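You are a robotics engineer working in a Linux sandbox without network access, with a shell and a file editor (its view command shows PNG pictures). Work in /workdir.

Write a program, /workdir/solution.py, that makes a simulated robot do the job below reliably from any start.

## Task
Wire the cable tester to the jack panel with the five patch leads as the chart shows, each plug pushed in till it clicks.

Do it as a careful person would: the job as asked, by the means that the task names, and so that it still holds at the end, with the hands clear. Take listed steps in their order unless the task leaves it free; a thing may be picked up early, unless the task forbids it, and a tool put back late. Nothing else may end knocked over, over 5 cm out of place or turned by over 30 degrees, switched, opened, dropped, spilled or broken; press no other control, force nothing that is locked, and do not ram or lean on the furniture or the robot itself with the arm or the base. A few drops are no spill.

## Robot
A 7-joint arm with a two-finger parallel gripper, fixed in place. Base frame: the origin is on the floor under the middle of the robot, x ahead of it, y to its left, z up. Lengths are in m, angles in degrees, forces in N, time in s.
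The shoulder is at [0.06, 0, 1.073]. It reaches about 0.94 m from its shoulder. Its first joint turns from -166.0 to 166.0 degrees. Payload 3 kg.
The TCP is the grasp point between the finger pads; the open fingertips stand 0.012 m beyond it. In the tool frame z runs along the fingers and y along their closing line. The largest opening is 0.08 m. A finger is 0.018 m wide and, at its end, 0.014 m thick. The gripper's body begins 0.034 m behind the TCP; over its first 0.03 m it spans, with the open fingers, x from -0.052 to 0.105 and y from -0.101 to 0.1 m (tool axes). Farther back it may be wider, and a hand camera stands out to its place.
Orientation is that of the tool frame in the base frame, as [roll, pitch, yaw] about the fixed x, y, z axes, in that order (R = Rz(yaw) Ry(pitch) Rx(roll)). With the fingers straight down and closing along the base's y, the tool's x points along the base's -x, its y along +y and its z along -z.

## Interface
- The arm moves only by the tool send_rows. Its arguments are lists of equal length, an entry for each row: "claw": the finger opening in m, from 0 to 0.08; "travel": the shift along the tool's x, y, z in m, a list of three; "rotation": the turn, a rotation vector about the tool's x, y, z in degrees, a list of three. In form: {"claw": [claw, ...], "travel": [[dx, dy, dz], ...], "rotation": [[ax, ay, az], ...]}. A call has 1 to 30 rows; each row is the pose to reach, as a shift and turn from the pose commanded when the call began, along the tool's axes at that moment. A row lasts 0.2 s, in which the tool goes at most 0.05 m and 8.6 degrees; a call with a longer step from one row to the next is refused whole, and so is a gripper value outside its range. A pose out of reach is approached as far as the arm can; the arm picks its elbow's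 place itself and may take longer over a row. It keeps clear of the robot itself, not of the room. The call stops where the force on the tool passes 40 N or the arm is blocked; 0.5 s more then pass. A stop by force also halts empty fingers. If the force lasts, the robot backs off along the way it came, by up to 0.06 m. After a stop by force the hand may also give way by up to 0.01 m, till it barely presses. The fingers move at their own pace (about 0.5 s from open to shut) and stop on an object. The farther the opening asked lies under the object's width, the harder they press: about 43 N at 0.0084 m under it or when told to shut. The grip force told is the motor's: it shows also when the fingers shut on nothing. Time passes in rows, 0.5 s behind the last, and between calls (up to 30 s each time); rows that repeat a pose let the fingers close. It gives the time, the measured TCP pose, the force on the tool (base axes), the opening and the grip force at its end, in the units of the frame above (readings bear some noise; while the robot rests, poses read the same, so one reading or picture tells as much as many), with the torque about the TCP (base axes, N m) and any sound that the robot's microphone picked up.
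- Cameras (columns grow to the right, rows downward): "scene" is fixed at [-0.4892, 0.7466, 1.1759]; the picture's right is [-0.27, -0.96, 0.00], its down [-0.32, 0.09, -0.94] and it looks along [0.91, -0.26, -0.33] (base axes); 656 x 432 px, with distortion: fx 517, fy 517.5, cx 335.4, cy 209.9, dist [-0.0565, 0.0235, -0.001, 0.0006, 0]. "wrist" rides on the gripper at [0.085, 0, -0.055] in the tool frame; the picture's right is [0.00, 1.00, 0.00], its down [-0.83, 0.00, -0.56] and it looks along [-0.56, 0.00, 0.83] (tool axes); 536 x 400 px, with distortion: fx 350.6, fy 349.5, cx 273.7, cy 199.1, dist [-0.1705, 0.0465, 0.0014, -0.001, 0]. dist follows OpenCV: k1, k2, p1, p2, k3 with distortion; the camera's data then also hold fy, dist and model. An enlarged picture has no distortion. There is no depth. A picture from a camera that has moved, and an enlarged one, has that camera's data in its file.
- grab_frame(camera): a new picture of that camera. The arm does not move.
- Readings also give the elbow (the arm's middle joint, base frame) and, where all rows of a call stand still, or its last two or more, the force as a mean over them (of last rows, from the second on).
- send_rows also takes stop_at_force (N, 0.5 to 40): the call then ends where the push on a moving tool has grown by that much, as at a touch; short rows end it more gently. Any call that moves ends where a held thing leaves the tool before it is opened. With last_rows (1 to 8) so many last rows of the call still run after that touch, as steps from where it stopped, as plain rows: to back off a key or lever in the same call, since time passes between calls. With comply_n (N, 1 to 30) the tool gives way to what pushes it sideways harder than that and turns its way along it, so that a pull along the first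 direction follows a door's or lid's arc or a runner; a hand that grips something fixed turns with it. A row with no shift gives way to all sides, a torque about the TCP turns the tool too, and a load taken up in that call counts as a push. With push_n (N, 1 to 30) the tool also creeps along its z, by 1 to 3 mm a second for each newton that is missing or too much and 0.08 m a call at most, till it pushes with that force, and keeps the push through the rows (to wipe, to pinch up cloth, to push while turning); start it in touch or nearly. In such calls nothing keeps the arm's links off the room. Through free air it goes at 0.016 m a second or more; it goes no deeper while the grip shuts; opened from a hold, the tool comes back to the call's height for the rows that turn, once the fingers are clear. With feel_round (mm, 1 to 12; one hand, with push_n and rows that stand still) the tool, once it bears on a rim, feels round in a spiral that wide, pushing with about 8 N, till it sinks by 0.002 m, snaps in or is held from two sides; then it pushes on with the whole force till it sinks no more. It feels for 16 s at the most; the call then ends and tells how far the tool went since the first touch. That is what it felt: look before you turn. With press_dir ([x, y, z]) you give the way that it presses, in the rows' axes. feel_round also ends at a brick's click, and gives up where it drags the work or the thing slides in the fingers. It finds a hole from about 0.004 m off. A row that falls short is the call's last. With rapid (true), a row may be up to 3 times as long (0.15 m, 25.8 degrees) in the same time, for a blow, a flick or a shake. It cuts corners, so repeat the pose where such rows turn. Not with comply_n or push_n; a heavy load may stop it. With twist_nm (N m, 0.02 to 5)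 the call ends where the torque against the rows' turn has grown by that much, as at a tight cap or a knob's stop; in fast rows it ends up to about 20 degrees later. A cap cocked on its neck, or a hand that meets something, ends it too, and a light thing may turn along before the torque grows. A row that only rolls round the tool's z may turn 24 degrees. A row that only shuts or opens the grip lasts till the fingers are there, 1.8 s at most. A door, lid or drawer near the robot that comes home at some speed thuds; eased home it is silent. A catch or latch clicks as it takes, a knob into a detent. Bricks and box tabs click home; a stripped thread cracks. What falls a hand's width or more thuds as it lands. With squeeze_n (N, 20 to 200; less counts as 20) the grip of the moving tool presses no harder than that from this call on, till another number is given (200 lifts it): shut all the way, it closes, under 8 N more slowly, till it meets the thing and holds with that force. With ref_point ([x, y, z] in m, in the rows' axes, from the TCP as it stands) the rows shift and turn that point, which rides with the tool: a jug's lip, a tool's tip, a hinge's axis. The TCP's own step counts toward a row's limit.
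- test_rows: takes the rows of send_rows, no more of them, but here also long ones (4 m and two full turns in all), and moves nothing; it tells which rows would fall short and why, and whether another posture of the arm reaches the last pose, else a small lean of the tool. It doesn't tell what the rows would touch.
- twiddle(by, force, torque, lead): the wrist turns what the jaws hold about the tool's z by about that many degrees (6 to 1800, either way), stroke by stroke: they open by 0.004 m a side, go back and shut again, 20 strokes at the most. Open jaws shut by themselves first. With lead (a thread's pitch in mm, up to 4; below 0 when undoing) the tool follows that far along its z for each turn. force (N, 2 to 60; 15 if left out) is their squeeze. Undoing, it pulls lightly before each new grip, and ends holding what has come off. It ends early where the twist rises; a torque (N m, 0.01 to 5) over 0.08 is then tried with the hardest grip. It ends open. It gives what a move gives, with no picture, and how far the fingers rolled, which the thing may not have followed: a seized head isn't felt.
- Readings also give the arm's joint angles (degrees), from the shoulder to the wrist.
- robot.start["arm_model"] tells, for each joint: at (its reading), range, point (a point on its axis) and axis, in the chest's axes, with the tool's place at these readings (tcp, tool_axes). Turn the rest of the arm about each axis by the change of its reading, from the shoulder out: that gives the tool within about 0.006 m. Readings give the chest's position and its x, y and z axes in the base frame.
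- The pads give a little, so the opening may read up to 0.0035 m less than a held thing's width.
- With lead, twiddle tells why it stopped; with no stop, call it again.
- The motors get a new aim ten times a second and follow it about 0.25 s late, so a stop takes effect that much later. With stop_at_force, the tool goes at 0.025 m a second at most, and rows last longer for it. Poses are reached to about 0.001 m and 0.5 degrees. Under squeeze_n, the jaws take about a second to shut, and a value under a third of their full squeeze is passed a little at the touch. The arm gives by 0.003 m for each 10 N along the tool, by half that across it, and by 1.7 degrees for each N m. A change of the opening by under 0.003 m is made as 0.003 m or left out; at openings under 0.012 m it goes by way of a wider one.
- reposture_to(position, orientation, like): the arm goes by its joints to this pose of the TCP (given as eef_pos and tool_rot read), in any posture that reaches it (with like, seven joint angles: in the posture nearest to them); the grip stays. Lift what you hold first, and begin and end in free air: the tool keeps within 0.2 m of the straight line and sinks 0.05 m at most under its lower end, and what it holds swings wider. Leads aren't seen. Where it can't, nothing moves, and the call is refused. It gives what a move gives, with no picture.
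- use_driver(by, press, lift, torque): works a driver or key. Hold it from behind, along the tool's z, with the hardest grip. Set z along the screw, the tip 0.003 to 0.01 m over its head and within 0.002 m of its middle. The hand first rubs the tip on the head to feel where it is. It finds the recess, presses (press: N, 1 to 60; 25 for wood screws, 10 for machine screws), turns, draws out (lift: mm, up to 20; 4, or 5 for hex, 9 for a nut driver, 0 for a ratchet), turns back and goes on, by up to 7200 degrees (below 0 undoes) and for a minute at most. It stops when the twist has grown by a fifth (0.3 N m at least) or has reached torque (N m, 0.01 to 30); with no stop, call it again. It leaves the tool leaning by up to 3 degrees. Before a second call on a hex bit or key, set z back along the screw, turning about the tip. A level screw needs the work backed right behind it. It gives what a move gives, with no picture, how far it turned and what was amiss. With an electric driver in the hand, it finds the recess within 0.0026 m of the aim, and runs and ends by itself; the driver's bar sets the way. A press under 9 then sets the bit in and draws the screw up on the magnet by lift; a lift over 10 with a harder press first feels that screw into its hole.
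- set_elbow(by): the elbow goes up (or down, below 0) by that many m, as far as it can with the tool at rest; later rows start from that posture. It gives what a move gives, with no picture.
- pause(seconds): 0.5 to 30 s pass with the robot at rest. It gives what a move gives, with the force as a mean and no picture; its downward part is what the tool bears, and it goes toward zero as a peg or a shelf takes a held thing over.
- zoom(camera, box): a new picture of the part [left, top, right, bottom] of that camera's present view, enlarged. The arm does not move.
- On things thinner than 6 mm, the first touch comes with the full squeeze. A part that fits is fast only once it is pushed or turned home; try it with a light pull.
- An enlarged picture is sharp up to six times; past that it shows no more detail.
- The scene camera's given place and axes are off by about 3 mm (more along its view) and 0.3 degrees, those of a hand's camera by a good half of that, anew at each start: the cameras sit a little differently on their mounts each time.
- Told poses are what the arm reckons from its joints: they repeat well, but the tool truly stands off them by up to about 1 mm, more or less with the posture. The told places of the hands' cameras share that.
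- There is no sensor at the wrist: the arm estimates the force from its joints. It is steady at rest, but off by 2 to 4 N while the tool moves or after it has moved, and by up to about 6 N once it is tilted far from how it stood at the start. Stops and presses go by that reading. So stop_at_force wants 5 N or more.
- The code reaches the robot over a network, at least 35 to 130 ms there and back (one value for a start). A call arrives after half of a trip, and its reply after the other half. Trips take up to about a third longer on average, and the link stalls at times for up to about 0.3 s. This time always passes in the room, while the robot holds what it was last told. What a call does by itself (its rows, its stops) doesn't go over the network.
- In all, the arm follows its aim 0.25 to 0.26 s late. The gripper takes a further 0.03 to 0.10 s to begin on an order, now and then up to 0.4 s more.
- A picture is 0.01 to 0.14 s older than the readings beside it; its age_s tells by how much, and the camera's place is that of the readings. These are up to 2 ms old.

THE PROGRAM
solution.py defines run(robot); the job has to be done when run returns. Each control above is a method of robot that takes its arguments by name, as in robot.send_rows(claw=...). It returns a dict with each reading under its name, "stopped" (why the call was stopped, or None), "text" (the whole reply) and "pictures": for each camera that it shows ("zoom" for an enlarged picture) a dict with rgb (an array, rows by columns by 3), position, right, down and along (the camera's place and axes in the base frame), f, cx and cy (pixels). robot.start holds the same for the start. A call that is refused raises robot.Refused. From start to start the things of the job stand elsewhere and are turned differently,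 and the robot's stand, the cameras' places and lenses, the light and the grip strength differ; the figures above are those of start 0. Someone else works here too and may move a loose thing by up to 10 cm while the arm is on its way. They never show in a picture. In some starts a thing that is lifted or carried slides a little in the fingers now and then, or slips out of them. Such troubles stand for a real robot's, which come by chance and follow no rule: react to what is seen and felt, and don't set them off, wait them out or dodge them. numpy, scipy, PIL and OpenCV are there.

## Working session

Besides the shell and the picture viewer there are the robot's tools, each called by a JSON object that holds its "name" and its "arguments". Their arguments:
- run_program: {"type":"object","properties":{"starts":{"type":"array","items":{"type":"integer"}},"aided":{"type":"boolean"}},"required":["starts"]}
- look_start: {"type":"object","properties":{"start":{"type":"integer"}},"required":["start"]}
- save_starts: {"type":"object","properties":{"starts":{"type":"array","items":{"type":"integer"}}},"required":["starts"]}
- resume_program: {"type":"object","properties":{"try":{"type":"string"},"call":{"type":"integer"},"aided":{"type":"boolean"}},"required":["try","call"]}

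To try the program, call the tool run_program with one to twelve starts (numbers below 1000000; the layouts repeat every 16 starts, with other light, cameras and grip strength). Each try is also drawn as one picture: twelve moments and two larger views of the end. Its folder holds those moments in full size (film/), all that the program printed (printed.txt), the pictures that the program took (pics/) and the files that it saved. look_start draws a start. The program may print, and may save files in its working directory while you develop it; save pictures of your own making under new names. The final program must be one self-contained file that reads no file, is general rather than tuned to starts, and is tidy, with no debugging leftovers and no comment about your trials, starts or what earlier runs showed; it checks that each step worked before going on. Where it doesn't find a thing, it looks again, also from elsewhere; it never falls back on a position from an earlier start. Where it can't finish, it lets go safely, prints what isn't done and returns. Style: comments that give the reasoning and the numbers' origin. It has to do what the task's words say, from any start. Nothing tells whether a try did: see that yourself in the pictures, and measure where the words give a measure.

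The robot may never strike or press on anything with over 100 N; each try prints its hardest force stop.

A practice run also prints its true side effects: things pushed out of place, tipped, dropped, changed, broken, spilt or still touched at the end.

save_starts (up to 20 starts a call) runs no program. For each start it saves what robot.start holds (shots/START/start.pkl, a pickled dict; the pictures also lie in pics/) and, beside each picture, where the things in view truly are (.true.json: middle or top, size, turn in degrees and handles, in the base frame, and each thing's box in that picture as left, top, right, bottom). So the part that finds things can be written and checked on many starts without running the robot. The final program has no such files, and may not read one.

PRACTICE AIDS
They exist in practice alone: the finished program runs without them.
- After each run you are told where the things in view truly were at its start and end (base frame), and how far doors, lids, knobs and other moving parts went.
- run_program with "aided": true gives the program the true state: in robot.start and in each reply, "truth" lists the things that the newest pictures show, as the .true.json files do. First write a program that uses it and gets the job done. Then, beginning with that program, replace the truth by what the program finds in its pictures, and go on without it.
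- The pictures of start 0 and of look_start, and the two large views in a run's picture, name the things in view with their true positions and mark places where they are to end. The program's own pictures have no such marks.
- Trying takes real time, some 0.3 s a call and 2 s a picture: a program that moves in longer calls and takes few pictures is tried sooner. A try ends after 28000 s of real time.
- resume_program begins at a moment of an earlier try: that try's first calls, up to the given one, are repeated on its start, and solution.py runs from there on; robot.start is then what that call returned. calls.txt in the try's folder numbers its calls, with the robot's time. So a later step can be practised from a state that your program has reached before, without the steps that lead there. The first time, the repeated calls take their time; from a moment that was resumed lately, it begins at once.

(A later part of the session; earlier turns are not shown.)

View /workdir/pics/t.png

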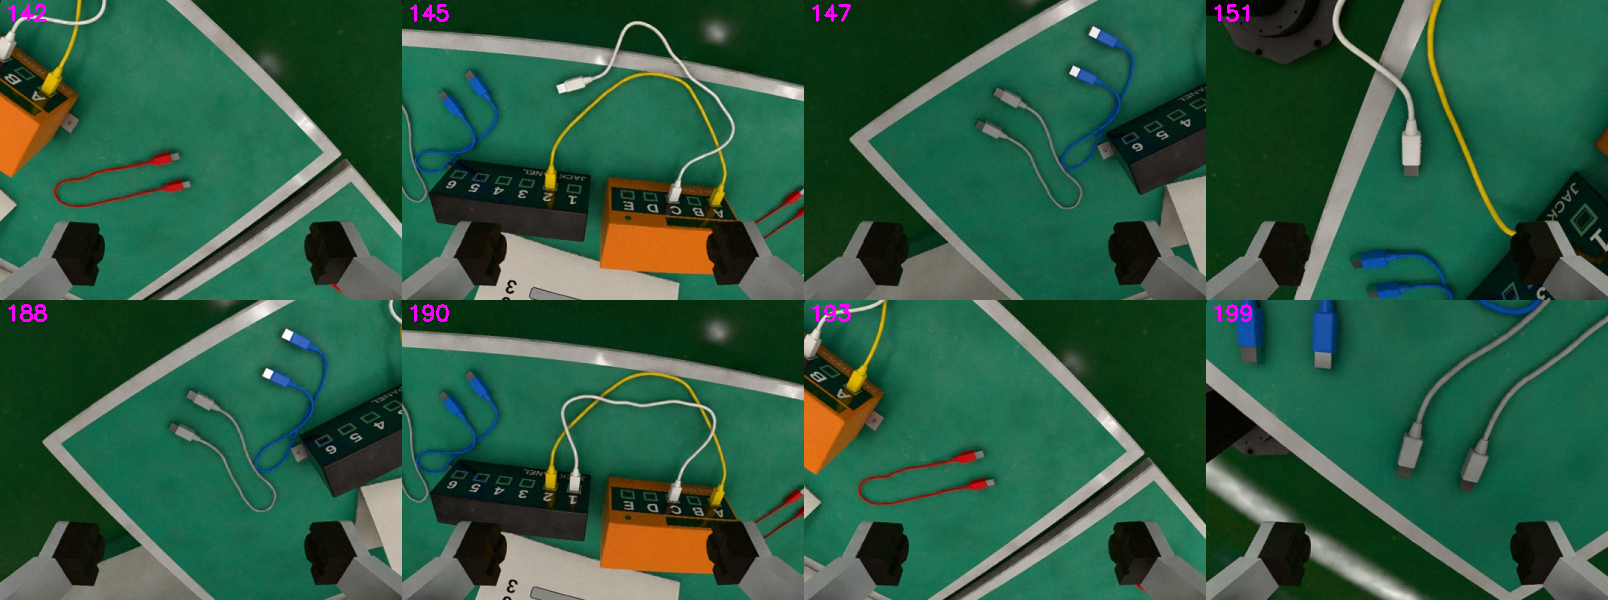

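{"name": "run_program", "arguments": {"starts": [628,629,630,631,632,633,634,635,636,637,638,639]}}

```text
start 628: the program ran to its end; ended at 1201 s after 517 calls; force stops 0; side effects: none; picture: runs/084_start628/film.png
truly, at the start (base frame, m): red patch lead middle [0.297, 0.478, 0.743]; red patch plug middle [0.188, 0.401, 0.746], turned 114.0 degrees; red patch plug middle [0.166, 0.452, 0.746], turned 114.0 degrees; yellow patch lead middle [0.31, 0.413, 0.745]; yellow patch plug middle [0.292, 0.279, 0.747], turned 155.0 degrees; yellow patch plug middle [0.241, 0.303, 0.746], turned 155.0 degrees; white patch lead middle [0.342, 0.307, 0.743]; white patch plug middle [0.436, 0.212, 0.746], turned -147.0 degrees; white patch plug middle [0.389, 0.182, 0.746], turned -147.0 degrees; blue patch lead middle [0.758, 0.095, 0.744]; blue patch plug middle [0.712, -0.028, 0.746], turned 145.0 degrees; blue patch plug middle [0.663, 0.0, 0.746], turned 147.0 degrees; grey patch lead middle [0.801, 0.003, 0.744]; grey patch plug middle [0.813, -0.132, 0.746], turned 174.0 degrees; grey patch plug middle [0.758, -0.12, 0.746], turned 173.0 degrees
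truly, at the end (base frame, m): red patch lead middle [0.439, 0.173, 0.771]; red patch plug middle [0.618, 0.114, 0.785], turned -45.0 degrees; red patch plug middle [0.381, 0.35, 0.785], turned -44.0 degrees; yellow patch lead middle [0.374, 0.203, 0.763]; yellow patch plug middle [0.356, 0.375, 0.785], turned -44.0 degrees; white patch lead middle [0.375, 0.185, 0.757]; white patch plug middle [0.407, 0.325, 0.785], turned -45.0 degrees; blue patch lead middle [0.467, 0.121, 0.765]; blue patch plug middle [0.433, 0.299, 0.785], turned -44.0 degrees; blue patch plug middle [0.643, 0.089, 0.785], turned -46.0 degrees; grey patch lead middle [0.435, 0.129, 0.764]; grey patch plug middle [0.458, 0.274, 0.785], turned -45.0 degrees
Trying again, as the red plug slipped out of the fingers.
Trying again, as the red plug slipped out of the fingers.
All five leads are wired as the chart shows.

start 629: the program ran to its end; ended at 757 s after 341 calls; force stops 0; side effects: none; picture: runs/084_start629/film.png
truly, at the start (base frame, m): red patch lead middle [0.387, 0.663, 0.743]; red patch plug middle [0.267, 0.606, 0.746], turned 103.0 degrees; red patch plug middle [0.254, 0.661, 0.746], turned 103.0 degrees; yellow patch lead middle [0.377, 0.498, 0.743]; yellow patch plug middle [0.266, 0.423, 0.746], turned 110.0 degrees; yellow patch plug middle [0.247, 0.475, 0.746], turned 110.0 degrees; white patch lead middle [0.399, 0.178, 0.743]; white patch plug middle [0.524, 0.133, 0.746], turned -122.0 degrees; white patch plug middle [0.495, 0.085, 0.746], turned -122.0 degrees; blue patch lead middle [0.823, 0.113, 0.743]; blue patch plug middle [0.76, -0.004, 0.746], turned 140.0 degrees; blue patch plug middle [0.717, 0.033, 0.746], turned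 139.0 degrees; grey patch lead middle [0.743, -0.032, 0.743]; grey patch plug middle [0.656, -0.061, 0.746], turned 141.0 degrees; grey patch plug middle [0.613, -0.026, 0.746], turned 141.0 degrees
truly, at the end (base frame, m): red patch lead middle [0.439, 0.174, 0.772]; red patch plug middle [0.618, 0.114, 0.785], turned -45.0 degrees; red patch plug middle [0.381, 0.35, 0.785], turned -44.0 degrees; yellow patch lead middle [0.373, 0.203, 0.764]; yellow patch plug middle [0.356, 0.375, 0.785], turned -44.0 degrees; yellow patch plug middle [0.541, 0.191, 0.785], turned -46.0 degrees; white patch lead middle [0.374, 0.186, 0.757]; white patch plug middle [0.407, 0.325, 0.785], turned -45.0 degrees; white patch plug middle [0.516, 0.216, 0.785], turned -45.0 degrees; blue patch lead middle [0.465, 0.122, 0.763]; blue patch plug middle [0.433, 0.299, 0.785], turned -45.0 degrees; blue patch plug middle [0.643, 0.089, 0.785], turned -45.0 degrees; grey patch lead middle [0.409, 0.171, 0.759]; grey patch plug middle [0.458, 0.274, 0.785], turned -44.0 degrees; grey patch plug middle [0.567, 0.165, 0.785], turned -45.0 degrees
All five leads are wired as the chart shows.

start 630: the program ran to its end; ended at 720 s after 349 calls; force stops 0; side effects: none; picture: runs/084_start630/film.png
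truly, at the start (base frame, m): red patch lead middle [0.187, 0.615, 0.743]; red patch plug middle [0.163, 0.484, 0.746], turned 158.0 degrees; red patch plug middle [0.112, 0.505, 0.746], turned 158.0 degrees; yellow patch lead middle [0.366, 0.491, 0.743]; yellow patch plug middle [0.275, 0.39, 0.746], turned 120.0 degrees; yellow patch plug middle [0.247, 0.439, 0.746], turned 120.0 degrees; white patch lead middle [0.397, 0.303, 0.743]; white patch plug middle [0.5, 0.216, 0.746], turned -145.0 degrees; white patch plug middle [0.454, 0.184, 0.746], turned -145.0 degrees; blue patch lead middle [0.745, 0.041, 0.744]; blue patch plug middle [0.622, -0.01, 0.746], turned 101.0 degrees; blue patch plug middle [0.612, 0.045, 0.746], turned 100.0 degrees; grey patch lead middle [0.837, 0.022, 0.744]; grey patch plug middle [0.842, -0.112, 0.746], turned 170.0 degrees; grey patch plug middle [0.787, -0.102, 0.747], turned 170.0 degrees
truly, at the end (base frame, m): red patch lead middle [0.44, 0.173, 0.77]; red patch plug middle [0.617, 0.114, 0.785], turned -47.0 degrees; red patch plug middle [0.382, 0.35, 0.785], turned -45.0 degrees; yellow patch lead middle [0.376, 0.201, 0.765]; yellow patch plug middle [0.356, 0.376, 0.785], turned -45.0 degrees; yellow patch plug middle [0.541, 0.191, 0.785], turned -45.0 degrees; white patch lead middle [0.378, 0.181, 0.758]; white patch plug middle [0.407, 0.324, 0.785], turned -44.0 degrees; white patch plug middle [0.516, 0.216, 0.785], turned -45.0 degrees; blue patch lead middle [0.464, 0.123, 0.764]; blue patch plug middle [0.432, 0.299, 0.785], turned -44.0 degrees; blue patch plug middle [0.643, 0.089, 0.785], turned -46.0 degrees; grey patch lead middle [0.428, 0.132, 0.757]; grey patch plug middle [0.458, 0.273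, 0.785], turned -44.0 degrees; grey patch plug middle [0.566, 0.165, 0.785], turned -46.0 degrees
All five leads are wired as the chart shows.

start 631: the program ran to its end; ended at 646 s after 290 calls; force stops 0; side effects: none; picture: runs/084_start631/film.png
truly, at the start (base frame, m): red patch lead middle [0.204, 0.548, 0.743]; red patch plug middle [0.166, 0.42, 0.746], turned 152.0 degrees; red patch plug middle [0.117, 0.446, 0.746], turned 152.0 degrees; yellow patch lead middle [0.364, 0.516, 0.743]; yellow patch plug middle [0.261, 0.431, 0.746], turned 117.0 degrees; yellow patch plug middle [0.236, 0.481, 0.746], turned 117.0 degrees; white patch lead middle [0.498, 0.179, 0.743]; white patch plug middle [0.569, 0.062, 0.746], turned -170.0 degrees; white patch plug middle [0.514, 0.052, 0.746], turned -170.0 degrees; blue patch lead middle [0.762, 0.02, 0.746]; blue patch plug middle [0.662, -0.076, 0.747], turned 123.0 degrees; blue patch plug middle [0.639, -0.017, 0.747], turned 122.0 degrees; grey patch lead middle [0.759, -0.011, 0.743]; grey patch plug middle [0.769, -0.143, 0.746], turned 170.0 degrees; grey patch plug middle [0.713, -0.137, 0.746], turned 173.0 degrees; wiring chart middle [0.662, 0.546, 0.873], turned -44.0 degrees
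truly, at the end (base frame, m): red patch lead middle [0.434, 0.168, 0.765]; red patch plug middle [0.382, 0.35, 0.785], turned -44.0 degrees; red patch plug middle [0.617, 0.114, 0.785], turned -47.0 degrees; yellow patch lead middle [0.371, 0.206, 0.763]; yellow patch plug middle [0.356, 0.376, 0.785], turned -45.0 degrees; yellow patch plug middle [0.541, 0.191, 0.785], turned -45.0 degrees; white patch lead middle [0.386, 0.177, 0.756]; white patch plug middle [0.407, 0.325, 0.785], turned -44.0 degrees; white patch plug middle [0.516, 0.216, 0.785], turned -45.0 degrees; blue patch lead middle [0.465, 0.121, 0.767]; blue patch plug middle [0.433, 0.299, 0.785], turned -44.0 degrees; blue patch plug middle [0.643, 0.089, 0.785], turned -45.0 degrees; grey patch lead middle [0.425, 0.133, 0.76]; grey patch plug middle [0.458, 0.274, 0.785], turned -45.0 degrees; grey patch plug middle [0.567, 0.165, 0.785], turned -45.0 degrees
All five leads are wired as the chart shows.

start 632: the program ran to its end; ended at 696 s after 323 calls; force stops 0; side effects: none; picture: runs/084_start632/film.png
truly, at the start (base frame, m): red patch lead middle [0.73, 0.358, 0.743]; red patch plug middle [0.615, 0.291, 0.746], turned 108.0 degrees; red patch plug middle [0.598, 0.344, 0.746], turned 108.0 degrees; yellow patch lead middle [0.504, 0.162, 0.744]; yellow patch plug middle [0.391, 0.081, 0.747], turned 103.0 degrees; yellow patch plug middle [0.388, 0.129, 0.746], turned 102.0 degrees; white patch lead middle [0.448, 0.036, 0.743]; white patch plug middle [0.462, -0.097, 0.746], turned 174.0 degrees; white patch plug middle [0.406, -0.091, 0.746], turned 174.0 degrees; blue patch lead middle [0.52, -0.407, 0.743]; blue patch plug middle [0.386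, -0.401, 0.746], turned 68.0 degrees; blue patch plug middle [0.407, -0.349, 0.746], turned 68.0 degrees; grey patch lead middle [0.692, -0.419, 0.743]; grey patch plug middle [0.6, -0.515, 0.746], turned 124.0 degrees; grey patch plug middle [0.568, -0.469, 0.746], turned 124.0 degrees
truly, at the end (base frame, m): red patch lead middle [0.435, -0.089, 0.771]; red patch plug middle [0.517, -0.256, 0.785], turned -90.0 degrees; red patch plug middle [0.517, 0.078, 0.785], turned -89.0 degrees; yellow patch lead middle [0.411, -0.026, 0.761]; yellow patch plug middle [0.517, 0.114, 0.785], turned -89.0 degrees; yellow patch plug middle [0.517, -0.148, 0.785], turned -90.0 degrees; white patch lead middle [0.409, -0.034, 0.757]; white patch plug middle [0.517, -0.112, 0.785], turned -91.0 degrees; white patch plug middle [0.517, 0.042, 0.785], turned -89.0 degrees; blue patch lead middle [0.415, -0.147, 0.761]; blue patch plug middle [0.517, 0.006, 0.785], turned -89.0 degrees; blue patch plug middle [0.517, -0.292, 0.785], turned -91.0 degrees; grey patch lead middle [0.405, -0.108, 0.767]; grey patch plug middle [0.517, -0.184, 0.785], turned -90.0 degrees; grey patch plug middle [0.517, -0.03, 0.785], turned -89.0 degrees
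All five leads are wired as the chart shows.

start 633: the program ran to its end; ended at 736 s after 328 calls; force stops 0; side effects: none; picture: runs/084_start633/film.png
truly, at the start (base frame, m): red patch lead middle [0.567, 0.293, 0.743]; red patch plug middle [0.436, 0.326, 0.746], turned 64.0 degrees; red patch plug middle [0.463, 0.374, 0.746], turned 64.0 degrees; yellow patch lead middle [0.641, 0.198, 0.743]; yellow patch plug middle [0.509, 0.175, 0.746], turned 89.0 degrees; yellow patch plug middle [0.512, 0.232, 0.746], turned 84.0 degrees; white patch lead middle [0.379, -0.045, 0.743]; white patch plug middle [0.425, -0.17, 0.746], turned -172.0 degrees; white patch plug middle [0.37, -0.178, 0.746], turned -172.0 degrees; blue patch lead middle [0.563, -0.353, 0.743]; blue patch plug middle [0.462, -0.324, 0.746], turned 93.0 degrees; blue patch plug middle [0.458, -0.268, 0.746], turned 93.0 degrees; grey patch lead middle [0.635, -0.479, 0.743]; grey patch plug middle [0.506, -0.513, 0.746], turned 93.0 degrees; grey patch plug middle [0.503, -0.457, 0.746], turned 93.0 degrees
truly, at the end (base frame, m): red patch lead middle [0.433, -0.089, 0.776]; red patch plug middle [0.517, -0.256, 0.785], turned -90.0 degrees; red patch plug middle [0.517, 0.078, 0.785], turned -90.0 degrees; yellow patch lead middle [0.408, -0.018, 0.764]; yellow patch plug middle [0.517, 0.114, 0.785], turned -90.0 degrees; yellow patch plug middle [0.517, -0.148, 0.785], turned -91.0 degrees; white patch lead middle [0.395, -0.035, 0.758]; white patch plug middle [0.517, 0.042, 0.785], turned -90.0 degrees; white patch plug middle [0.517, -0.112, 0.785], turned -91.0 degrees; blue patch lead middle [0.424, -0.133, 0.768]; blue patch plug middle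 [0.517, 0.006, 0.785], turned -90.0 degrees; blue patch plug middle [0.517, -0.292, 0.785], turned -91.0 degrees; grey patch lead middle [0.396, -0.108, 0.758]; grey patch plug middle [0.517, -0.03, 0.785], turned -90.0 degrees; grey patch plug middle [0.517, -0.184, 0.785], turned -91.0 degrees
All five leads are wired as the chart shows.

start 634: the program ran to its end; ended at 998 s after 450 calls; force stops 0; side effects: none; picture: runs/084_start634/film.png
truly, at the start (base frame, m): red patch lead middle [0.69, 0.298, 0.743]; red patch plug middle [0.557, 0.284, 0.746], turned 84.0 degrees; red patch plug middle [0.563, 0.34, 0.746], turned 84.0 degrees; yellow patch lead middle [0.544, 0.114, 0.743]; yellow patch plug middle [0.435, 0.046, 0.746], turned 63.0 degrees; yellow patch plug middle [0.461, 0.096, 0.746], turned 63.0 degrees; white patch lead middle [0.378, -0.084, 0.743]; white patch plug middle [0.476, -0.174, 0.746], turned -145.0 degrees; white patch plug middle [0.431, -0.206, 0.746], turned -145.0 degrees; blue patch lead middle [0.593, -0.395, 0.743]; blue patch plug middle [0.485, -0.447, 0.746], turned 120.0 degrees; blue patch plug middle [0.457, -0.399, 0.746], turned 120.0 degrees; grey patch lead middle [0.515, -0.484, 0.743]; grey patch plug middle [0.407, -0.491, 0.746], turned 110.0 degrees; grey patch plug middle [0.388, -0.438, 0.746], turned 109.0 degrees
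truly, at the end (base frame, m): red patch lead middle [0.427, -0.13, 0.77]; red patch plug middle [0.517, -0.306, 0.785], turned -90.0 degrees; red patch plug middle [0.517, 0.028, 0.785], turned -89.0 degrees; yellow patch lead middle [0.438, -0.074, 0.77]; yellow patch plug middle [0.517, -0.198, 0.785], turned -91.0 degrees; yellow patch plug middle [0.517, 0.064, 0.785], turned -89.0 degrees; white patch lead middle [0.399, -0.1, 0.759]; white patch plug middle [0.517, -0.008, 0.785], turned -89.0 degrees; white patch plug middle [0.517, -0.162, 0.785], turned -91.0 degrees; blue patch lead middle [0.419, -0.185, 0.766]; blue patch plug middle [0.517, -0.044, 0.785], turned -89.0 degrees; blue patch plug middle [0.517, -0.342, 0.785], turned -91.0 degrees; grey patch lead middle [0.408, -0.13, 0.759]; grey patch plug middle [0.517, -0.08, 0.785], turned -89.0 degrees; grey patch plug middle [0.517, -0.234, 0.785], turned -90.0 degrees
Trying again, as the fingers did not get down beside the yellow plug.
All five leads are wired as the chart shows.

start 635: the program ran to its end; ended at 762 s after 368 calls; force stops 0; side effects: none; picture: runs/084_start635/film.png
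truly, at the start (base frame, m): red patch lead middle [0.624, 0.246, 0.744]; red patch plug middle [0.493, 0.214, 0.747], turned 95.0 degrees; red patch plug middle [0.495, 0.269, 0.746], turned 92.0 degrees; yellow patch lead middle [0.63, 0.208, 0.745]; yellow patch plug middle [0.539, 0.118, 0.746], turned 119.0 degrees; yellow patch plug middle [0.504, 0.155, 0.746], turned 124.0 degrees; white patch lead middle [0.558, -0.052, 0.743]; white patch plug middle [0.56, -0.186, 0.746], turned 169.0 degrees; white patch plug middle [0.505, -0.175, 0.746], turned 169.0 degrees; blue patch lead middle [0.632, -0.338, 0.744]; blue patch plug middle [0.532, -0.322, 0.746], turned 104.0 degrees; blue patch plug middle [0.518, -0.267, 0.746], turned 104.0 degrees; grey patch lead middle [0.653, -0.438, 0.743]; grey patch plug middle [0.525, -0.473, 0.746], turned 94.0 degrees; grey patch plug middle [0.522, -0.418, 0.746], turned 94.0 degrees
truly, at the end (base frame, m): red patch lead middle [0.533, -0.09, 0.778]; red patch plug middle [0.617, 0.078, 0.785], turned 91.0 degrees; red patch plug middle [0.617, -0.256, 0.785], turned 90.0 degrees; yellow patch lead middle [0.507, -0.018, 0.764]; yellow patch plug middle [0.617, 0.114, 0.785], turned -89.0 degrees; yellow patch plug middle [0.617, -0.148, 0.785], turned -90.0 degrees; white patch lead middle [0.509, -0.031, 0.758]; white patch plug middle [0.617, -0.111, 0.785], turned -92.0 degrees; white patch plug middle [0.617, 0.042, 0.785], turned -89.0 degrees; blue patch lead middle [0.521, -0.134, 0.768]; blue patch plug middle [0.617, 0.006, 0.785], turned -89.0 degrees; blue patch plug middle [0.617, -0.292, 0.785], turned -91.0 degrees; grey patch lead middle [0.51, -0.11, 0.759]; grey patch plug middle [0.617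, -0.184, 0.785], turned -91.0 degrees; grey patch plug middle [0.617, -0.03, 0.785], turned -89.0 degrees
All five leads are wired as the chart shows.

start 636: the program ran to its end; ended at 1376 s after 613 calls; force stops 1, the hardest at 40 N; side effects: none; picture: runs/084_start636/film.png
truly, at the start (base frame, m): red patch lead middle [0.264, 0.462, 0.743]; red patch plug middle [0.171, 0.367, 0.746], turned 124.0 degrees; red patch plug middle [0.14, 0.413, 0.746], turned 123.0 degrees; yellow patch lead middle [0.37, 0.394, 0.811]; yellow patch plug middle [0.341, 0.312, 0.747], turned 133.0 degrees; yellow patch plug middle [0.303, 0.353, 0.748], turned 133.0 degrees; white patch lead middle [0.396, 0.23, 0.743]; white patch plug middle [0.512, 0.156, 0.746], turned -154.0 degrees; white patch plug middle [0.462, 0.131, 0.746], turned -154.0 degrees; blue patch lead middle [0.724, 0.062, 0.743]; blue patch plug middle [0.657, -0.051, 0.746], turned 141.0 degrees; blue patch plug middle [0.614, -0.016, 0.746], turned 141.0 degrees; grey patch lead middle [0.848, -0.069, 0.743]; grey patch plug middle [0.748, -0.158, 0.746], turned 120.0 degrees; grey patch plug middle [0.721, -0.109, 0.746], turned 120.0 degrees
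truly, at the end (base frame, m): red patch lead middle [0.435, 0.169, 0.762]; red patch plug middle [0.382, 0.35, 0.785], turned -44.0 degrees; red patch plug middle [0.617, 0.114, 0.785], turned -46.0 degrees; yellow patch lead middle [0.399, 0.228, 0.764]; yellow patch plug middle [0.541, 0.191, 0.785], turned -46.0 degrees; yellow patch plug middle [0.356, 0.375, 0.785], turned -44.0 degrees; white patch lead middle [0.395, 0.17, 0.761]; white patch plug middle [0.407, 0.325, 0.785], turned -45.0 degrees; white patch plug middle [0.516, 0.216, 0.785], turned -46.0 degrees; blue patch lead middle [0.466, 0.122, 0.764]; blue patch plug middle [0.433, 0.299, 0.785], turned -43.0 degrees; blue patch plug middle [0.643, 0.089, 0.785], turned -45.0 degrees; grey patch lead middle [0.432, 0.145, 0.763]; grey patch plug middle [0.567, 0.165, 0.786], turned -44.0 degrees; grey patch plug middle [0.458, 0.274, 0.785], turned -44.0 degrees
Trying again, as the fingers missed the yellow plug.
Trying again, as the yellow plug lies on its side.
Trying again, as the yellow plug lies on its side.
All five leads are wired as the chart shows.

start 637: the program ran to its end; ended at 811 s after 368 calls; force stops 0; side effects: none; picture: runs/084_start637/film.png
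truly, at the start (base frame, m): red patch lead middle [0.224, 0.561, 0.743]; red patch plug middle [0.148, 0.453, 0.746], turned 136.0 degrees; red patch plug middle [0.115, 0.485, 0.746], turned 133.0 degrees; yellow patch lead middle [0.316, 0.565, 0.744]; yellow patch plug middle [0.274, 0.435, 0.746], turned 156.0 degrees; yellow patch plug middle [0.264, 0.456, 0.746], turned 169.0 degrees; white patch lead middle [0.327, 0.233, 0.743]; white patch plug middle [0.435, 0.154, 0.746], turned -138.0 degrees; white patch plug middle [0.394, 0.117, 0.746], turned -138.0 degrees; blue patch lead middle [0.634, 0.073, 0.744]; blue patch plug middle [0.582, 0.034, 0.746], turned 175.0 degrees; blue patch plug middle [0.526, 0.038, 0.746], turned 175.0 degrees; grey patch lead middle [0.88, 0.114, 0.743]; grey patch plug middle [0.889, -0.019, 0.746], turned 172.0 degrees; grey patch plug middle [0.834, -0.011, 0.746], turned 172.0 degrees
truly, at the end (base frame, m): red patch lead middle [0.441, 0.179, 0.769]; red patch plug middle [0.617, 0.114, 0.785], turned -46.0 degrees; red patch plug middle [0.382, 0.35, 0.785], turned -44.0 degrees; yellow patch lead middle [0.376, 0.201, 0.764]; yellow patch plug middle [0.356, 0.375, 0.785], turned -44.0 degrees; yellow patch plug middle [0.541, 0.191, 0.785], turned -45.0 degrees; white patch lead middle [0.377, 0.183, 0.756]; white patch plug middle [0.407, 0.325, 0.785], turned -44.0 degrees; white patch plug middle [0.516, 0.216, 0.785], turned -45.0 degrees; blue patch lead middle [0.47, 0.136, 0.764]; blue patch plug middle [0.433, 0.299, 0.785], turned -44.0 degrees; blue patch plug middle [0.643, 0.089, 0.785], turned -45.0 degrees; grey patch lead middle [0.429, 0.144, 0.765]; grey patch plug middle [0.567, 0.165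, 0.785], turned -45.0 degrees; grey patch plug middle [0.458, 0.274, 0.785], turned -45.0 degrees
All five leads are wired as the chart shows.

start 638: the program ran to its end; ended at 786 s after 346 calls; force stops 0; side effects: none; picture: runs/084_start638/film.png
truly, at the start (base frame, m): red patch lead middle [0.601, 0.381, 0.743]; red patch plug middle [0.51, 0.283, 0.746], turned 125.0 degrees; red patch plug middle [0.478, 0.329, 0.746], turned 125.0 degrees; yellow patch lead middle [0.58, 0.196, 0.743]; yellow patch plug middle [0.459, 0.142, 0.746], turned 102.0 degrees; yellow patch plug middle [0.447, 0.197, 0.746], turned 102.0 degrees; white patch lead middle [0.473, -0.169, 0.743]; white patch plug middle [0.495, -0.301, 0.746], turned 178.0 degrees; white patch plug middle [0.439, -0.299, 0.746], turned 178.0 degrees; blue patch lead middle [0.629, -0.37, 0.743]; blue patch plug middle [0.534, -0.455, 0.746], turned 128.0 degrees; blue patch plug middle [0.499, -0.411, 0.746], turned 128.0 degrees; grey patch lead middle [0.53, -0.558, 0.743]; grey patch plug middle [0.403, -0.516, 0.746], turned 60.0 degrees; grey patch plug middle [0.431, -0.468, 0.746], turned 60.0 degrees
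truly, at the end (base frame, m): red patch lead middle [0.434, -0.138, 0.77]; red patch plug middle [0.517, -0.306, 0.785], turned -90.0 degrees; red patch plug middle [0.517, 0.028, 0.785], turned -89.0 degrees; yellow patch lead middle [0.409, -0.067, 0.759]; yellow patch plug middle [0.517, 0.064, 0.785], turned -89.0 degrees; yellow patch plug middle [0.517, -0.198, 0.785], turned -91.0 degrees; white patch lead middle [0.395, -0.088, 0.759]; white patch plug middle [0.517, -0.008, 0.785], turned -90.0 degrees; white patch plug middle [0.517, -0.162, 0.785], turned -91.0 degrees; blue patch lead middle [0.416, -0.188, 0.766]; blue patch plug middle [0.517, -0.045, 0.785], turned -88.0 degrees; blue patch plug middle [0.517, -0.342, 0.785], turned -90.0 degrees; grey patch lead middle [0.409, -0.157, 0.76]; grey patch plug middle [0.517, -0.234, 0.785], turned -91.0 degrees; grey patch plug middle [0.517, -0.08, 0.785], turned -89.0 degrees
All five leads are wired as the chart shows.

start 639: the program ran to its end; ended at 982 s after 456 calls; force stops 0; side effects: none; picture: runs/084_start639/film.png
truly, at the start (base frame, m): red patch lead middle [0.254, 0.492, 0.743]; red patch plug middle [0.189, 0.37, 0.746], turned 119.0 degrees; red patch plug middle [0.162, 0.419, 0.746], turned 119.0 degrees; yellow patch lead middle [0.42, 0.514, 0.743]; yellow patch plug middle [0.308, 0.436, 0.746], turned 104.0 degrees; yellow patch plug middle [0.295, 0.49, 0.746], turned 104.0 degrees; white patch lead middle [0.457, 0.243, 0.743]; white patch plug middle [0.548, 0.14, 0.746], turned -165.0 degrees; white patch plug middle [0.494, 0.125, 0.746], turned -165.0 degrees; blue patch lead middle [0.697, 0.07, 0.745]; blue patch plug middle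 [0.625, 0.047, 0.746], turned 156.0 degrees; blue patch plug middle [0.573, 0.07, 0.746], turned 156.0 degrees; grey patch lead middle [0.763, -0.013, 0.743]; grey patch plug middle [0.67, -0.108, 0.746], turned 124.0 degrees; grey patch plug middle [0.639, -0.062, 0.746], turned 124.0 degrees
truly, at the end (base frame, m): red patch lead middle [0.438, 0.175, 0.769]; red patch plug middle [0.618, 0.114, 0.785], turned -46.0 degrees; red patch plug middle [0.382, 0.35, 0.785], turned -44.0 degrees; yellow patch lead middle [0.381, 0.197, 0.767]; yellow patch plug middle [0.356, 0.376, 0.785], turned -45.0 degrees; yellow patch plug middle [0.541, 0.191, 0.785], turned -45.0 degrees; white patch lead middle [0.411, 0.168, 0.757]; white patch plug middle [0.407, 0.325, 0.785], turned -45.0 degrees; white patch plug middle [0.516, 0.216, 0.785], turned -45.0 degrees; blue patch lead middle [0.489, 0.177, 0.785]; blue patch plug middle [0.433, 0.299, 0.785], turned -45.0 degrees; blue patch plug middle [0.643, 0.089, 0.785], turned -46.0 degrees; grey patch lead middle [0.429, 0.13, 0.758]; grey patch plug middle [0.458, 0.274, 0.785], turned -44.0 degrees; grey patch plug middle [0.566, 0.165, 0.785], turned -47.0 degrees
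Trying again, as the fingers did not get down beside the blue plug.
All five leads are wired as the chart shows.
```

```bash
cd /workdir; cmp solution.py old/sol_083.py && echo same; ls runs/084_start628/pics | grep png | tail -4; python - <<'E'
import cv2,numpy as np,glob
ims=[]
for s in (628,636):
    fs=sorted(glob.glob(f'/workdir/runs/084_start{s}/pics/*_wrist.png'))[-2]
    im=cv2.resize(cv2.imread(fs),(804,600),interpolation=cv2.INTER_CUBIC)
    cv2.putText(im,f'{s} '+fs[-13:],(5,25),0,.8,(255,0,255),2);ims.append(im)
cv2.imwrite('/workdir/pics/t.png',np.hstack(ims))
E
```

```text
same
546_wrist.png
563_wrist.png
565_wrist.png
568_wrist.png
```

View /workdir/runs/084_start628/film.png

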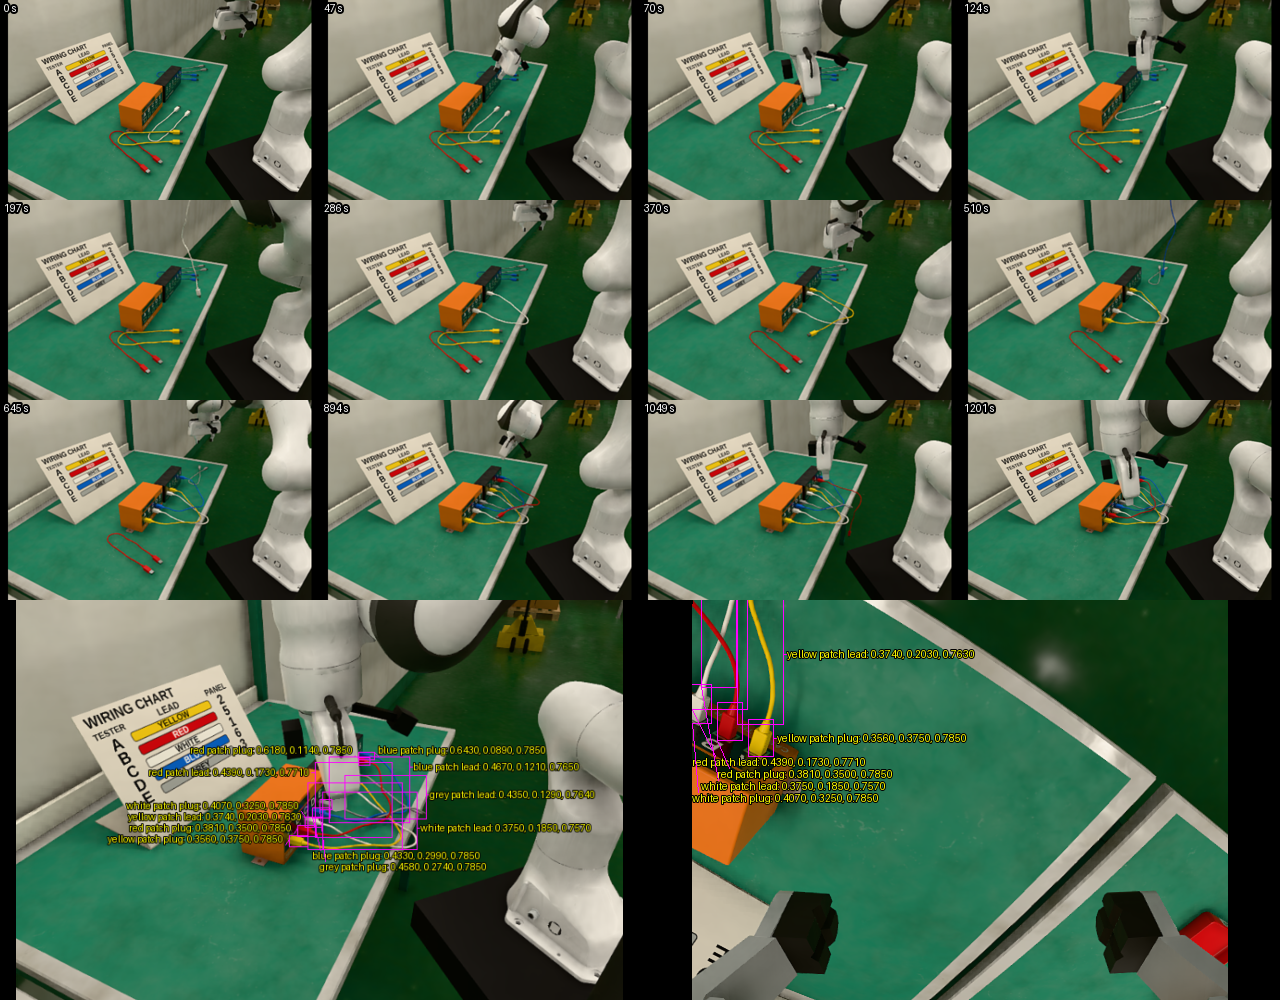

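View /workdir/pics/t.png

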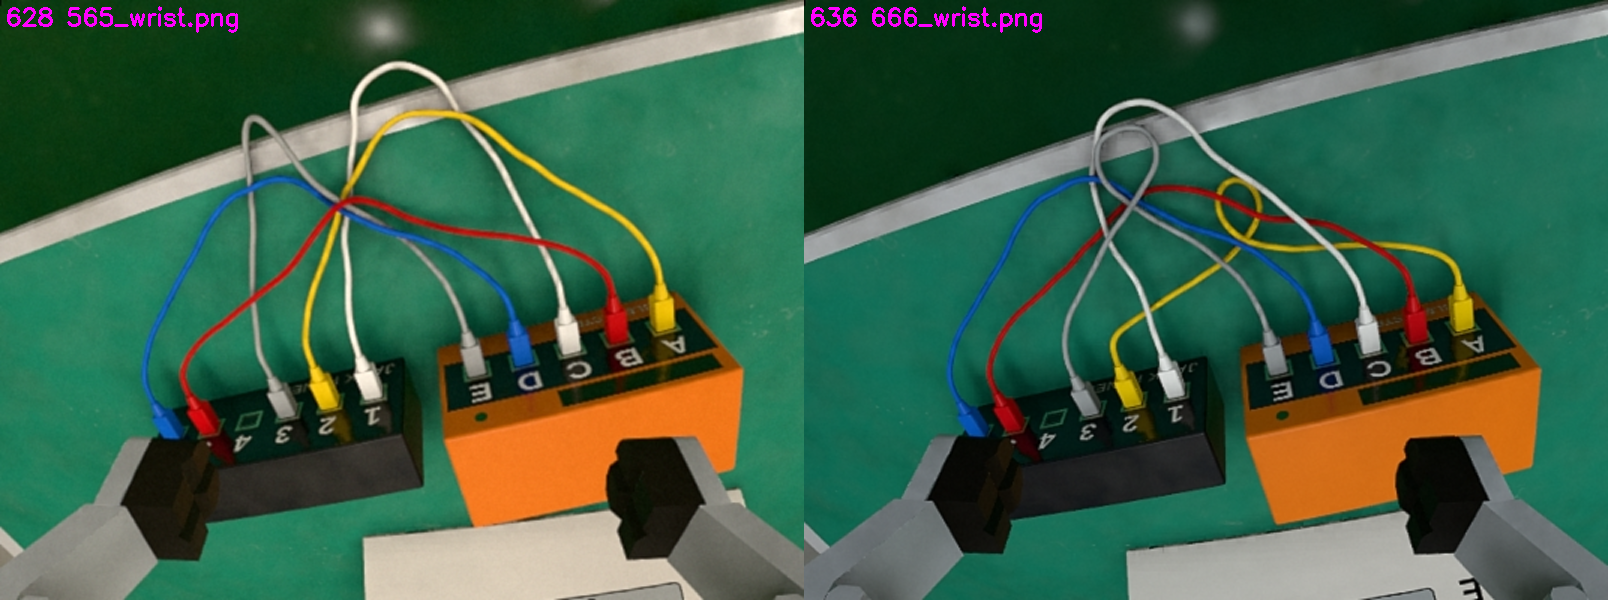

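```bash
cd /workdir; sed -n 1,32p solution.py; grep -n -E "^\s*(import|from) " solution.py; grep -n -i -E "#.*\b(trial|earlier|run|runs|start|starts|tried|seen in|found that|test|tests|todo)\b" solution.py; grep -n -E "open\(|np\.load|imread|imwrite|pickle|truth" solution.py; grep -n "print(" solution.py; python -m pyflakes solution.py 2>&1 | head; cmp solution.py runs/084_start639/solution.py && echo "identical to the file that was run"; cat runs/083_*/printed.txt runs/084_*/printed.txt | sort | uniq -c; grep -l "Trying again" runs/083_*/printed.txt runs/084_*/printed.txt
```

```text
"""Wire the cable tester to the jack panel with the five patch leads.

The hand's camera finds the tester, the panel and the chart, and reads the chart.
The rest goes in rounds, each of which begins with a fresh look over the bench:

1. Take a loose plug by its sides; one that lies badly is first moved to a free place.
2. Lift its lead till it hangs, lay it along the boxes and push the plug in till it clicks.
3. Find the lead's other plug where it has landed, and push that into the other box.

Every step is checked by the grip, the click or a picture. After a mishap the hand
is cleared, and the next round goes on from what the pictures then show.
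Lengths are in m, angles in degrees and forces in N.
"""
import collections
import contextlib
import itertools
import re

import cv2
import numpy as np
from scipy import ndimage
from scipy.optimize import least_squares, linear_sum_assignment
from scipy.spatial.transform import Rotation

UP = np.array([0.0, 0.0, 1.0])
GRAIN = 12.0  # grey levels added before a ratio, so that dark noise is no edge


# ---------------------------------------------------------------- geometry

def unit(v):
    v = np.asarray(v, float)
14:import collections
15:import contextlib
16:import itertools
17:import re
19:import cv2
20:import numpy as np
21:from scipy import ndimage
22:from scipy.optimize import least_squares, linear_sum_assignment
23:from scipy.spatial.transform import Rotation
168:    from the plain values, as a log scale would pull it toward the dark side.
572:# A plug's own axes start amid its body; x runs toward the nose. Sizes were
999:# For shifting, an upright hand suits the arm best; near the base a leaning one runs the wrist into its limit.
1406:        # What has been tried, so as to try otherwise: for each lead its layings,
1933:                    print(f"Giving up, as {trouble}.")
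1935:                print(f"Trying again, as {trouble}.")
1944:        print(f"Nothing is wired, as {trouble}.")
1948:        print(f"Not done: the {NAMES[colour]} lead is not in the {box.name}.")
1950:        print("All five leads are wired as the chart shows.")
python3.13: No module named pyflakes
identical to the file that was run
     24 All five leads are wired as the chart shows.
      3 Trying again, as the fingers did not get down beside the blue plug.
      2 Trying again, as the fingers did not get down beside the yellow plug.
      1 Trying again, as the fingers missed the yellow plug.
      1 Trying again, as the hand has caught on something.
      3 Trying again, as the red plug slipped out of the fingers.
      1 Trying again, as the white plug slipped out of the fingers.
      2 Trying again, as the yellow plug lies on its side.
runs/083_start618/printed.txt
runs/083_start620/printed.txt
runs/083_start623/printed.txt
runs/083_start624/printed.txt
runs/084_start628/printed.txt
runs/084_start634/printed.txt
runs/084_start636/printed.txt
runs/084_start639/printed.txt
```

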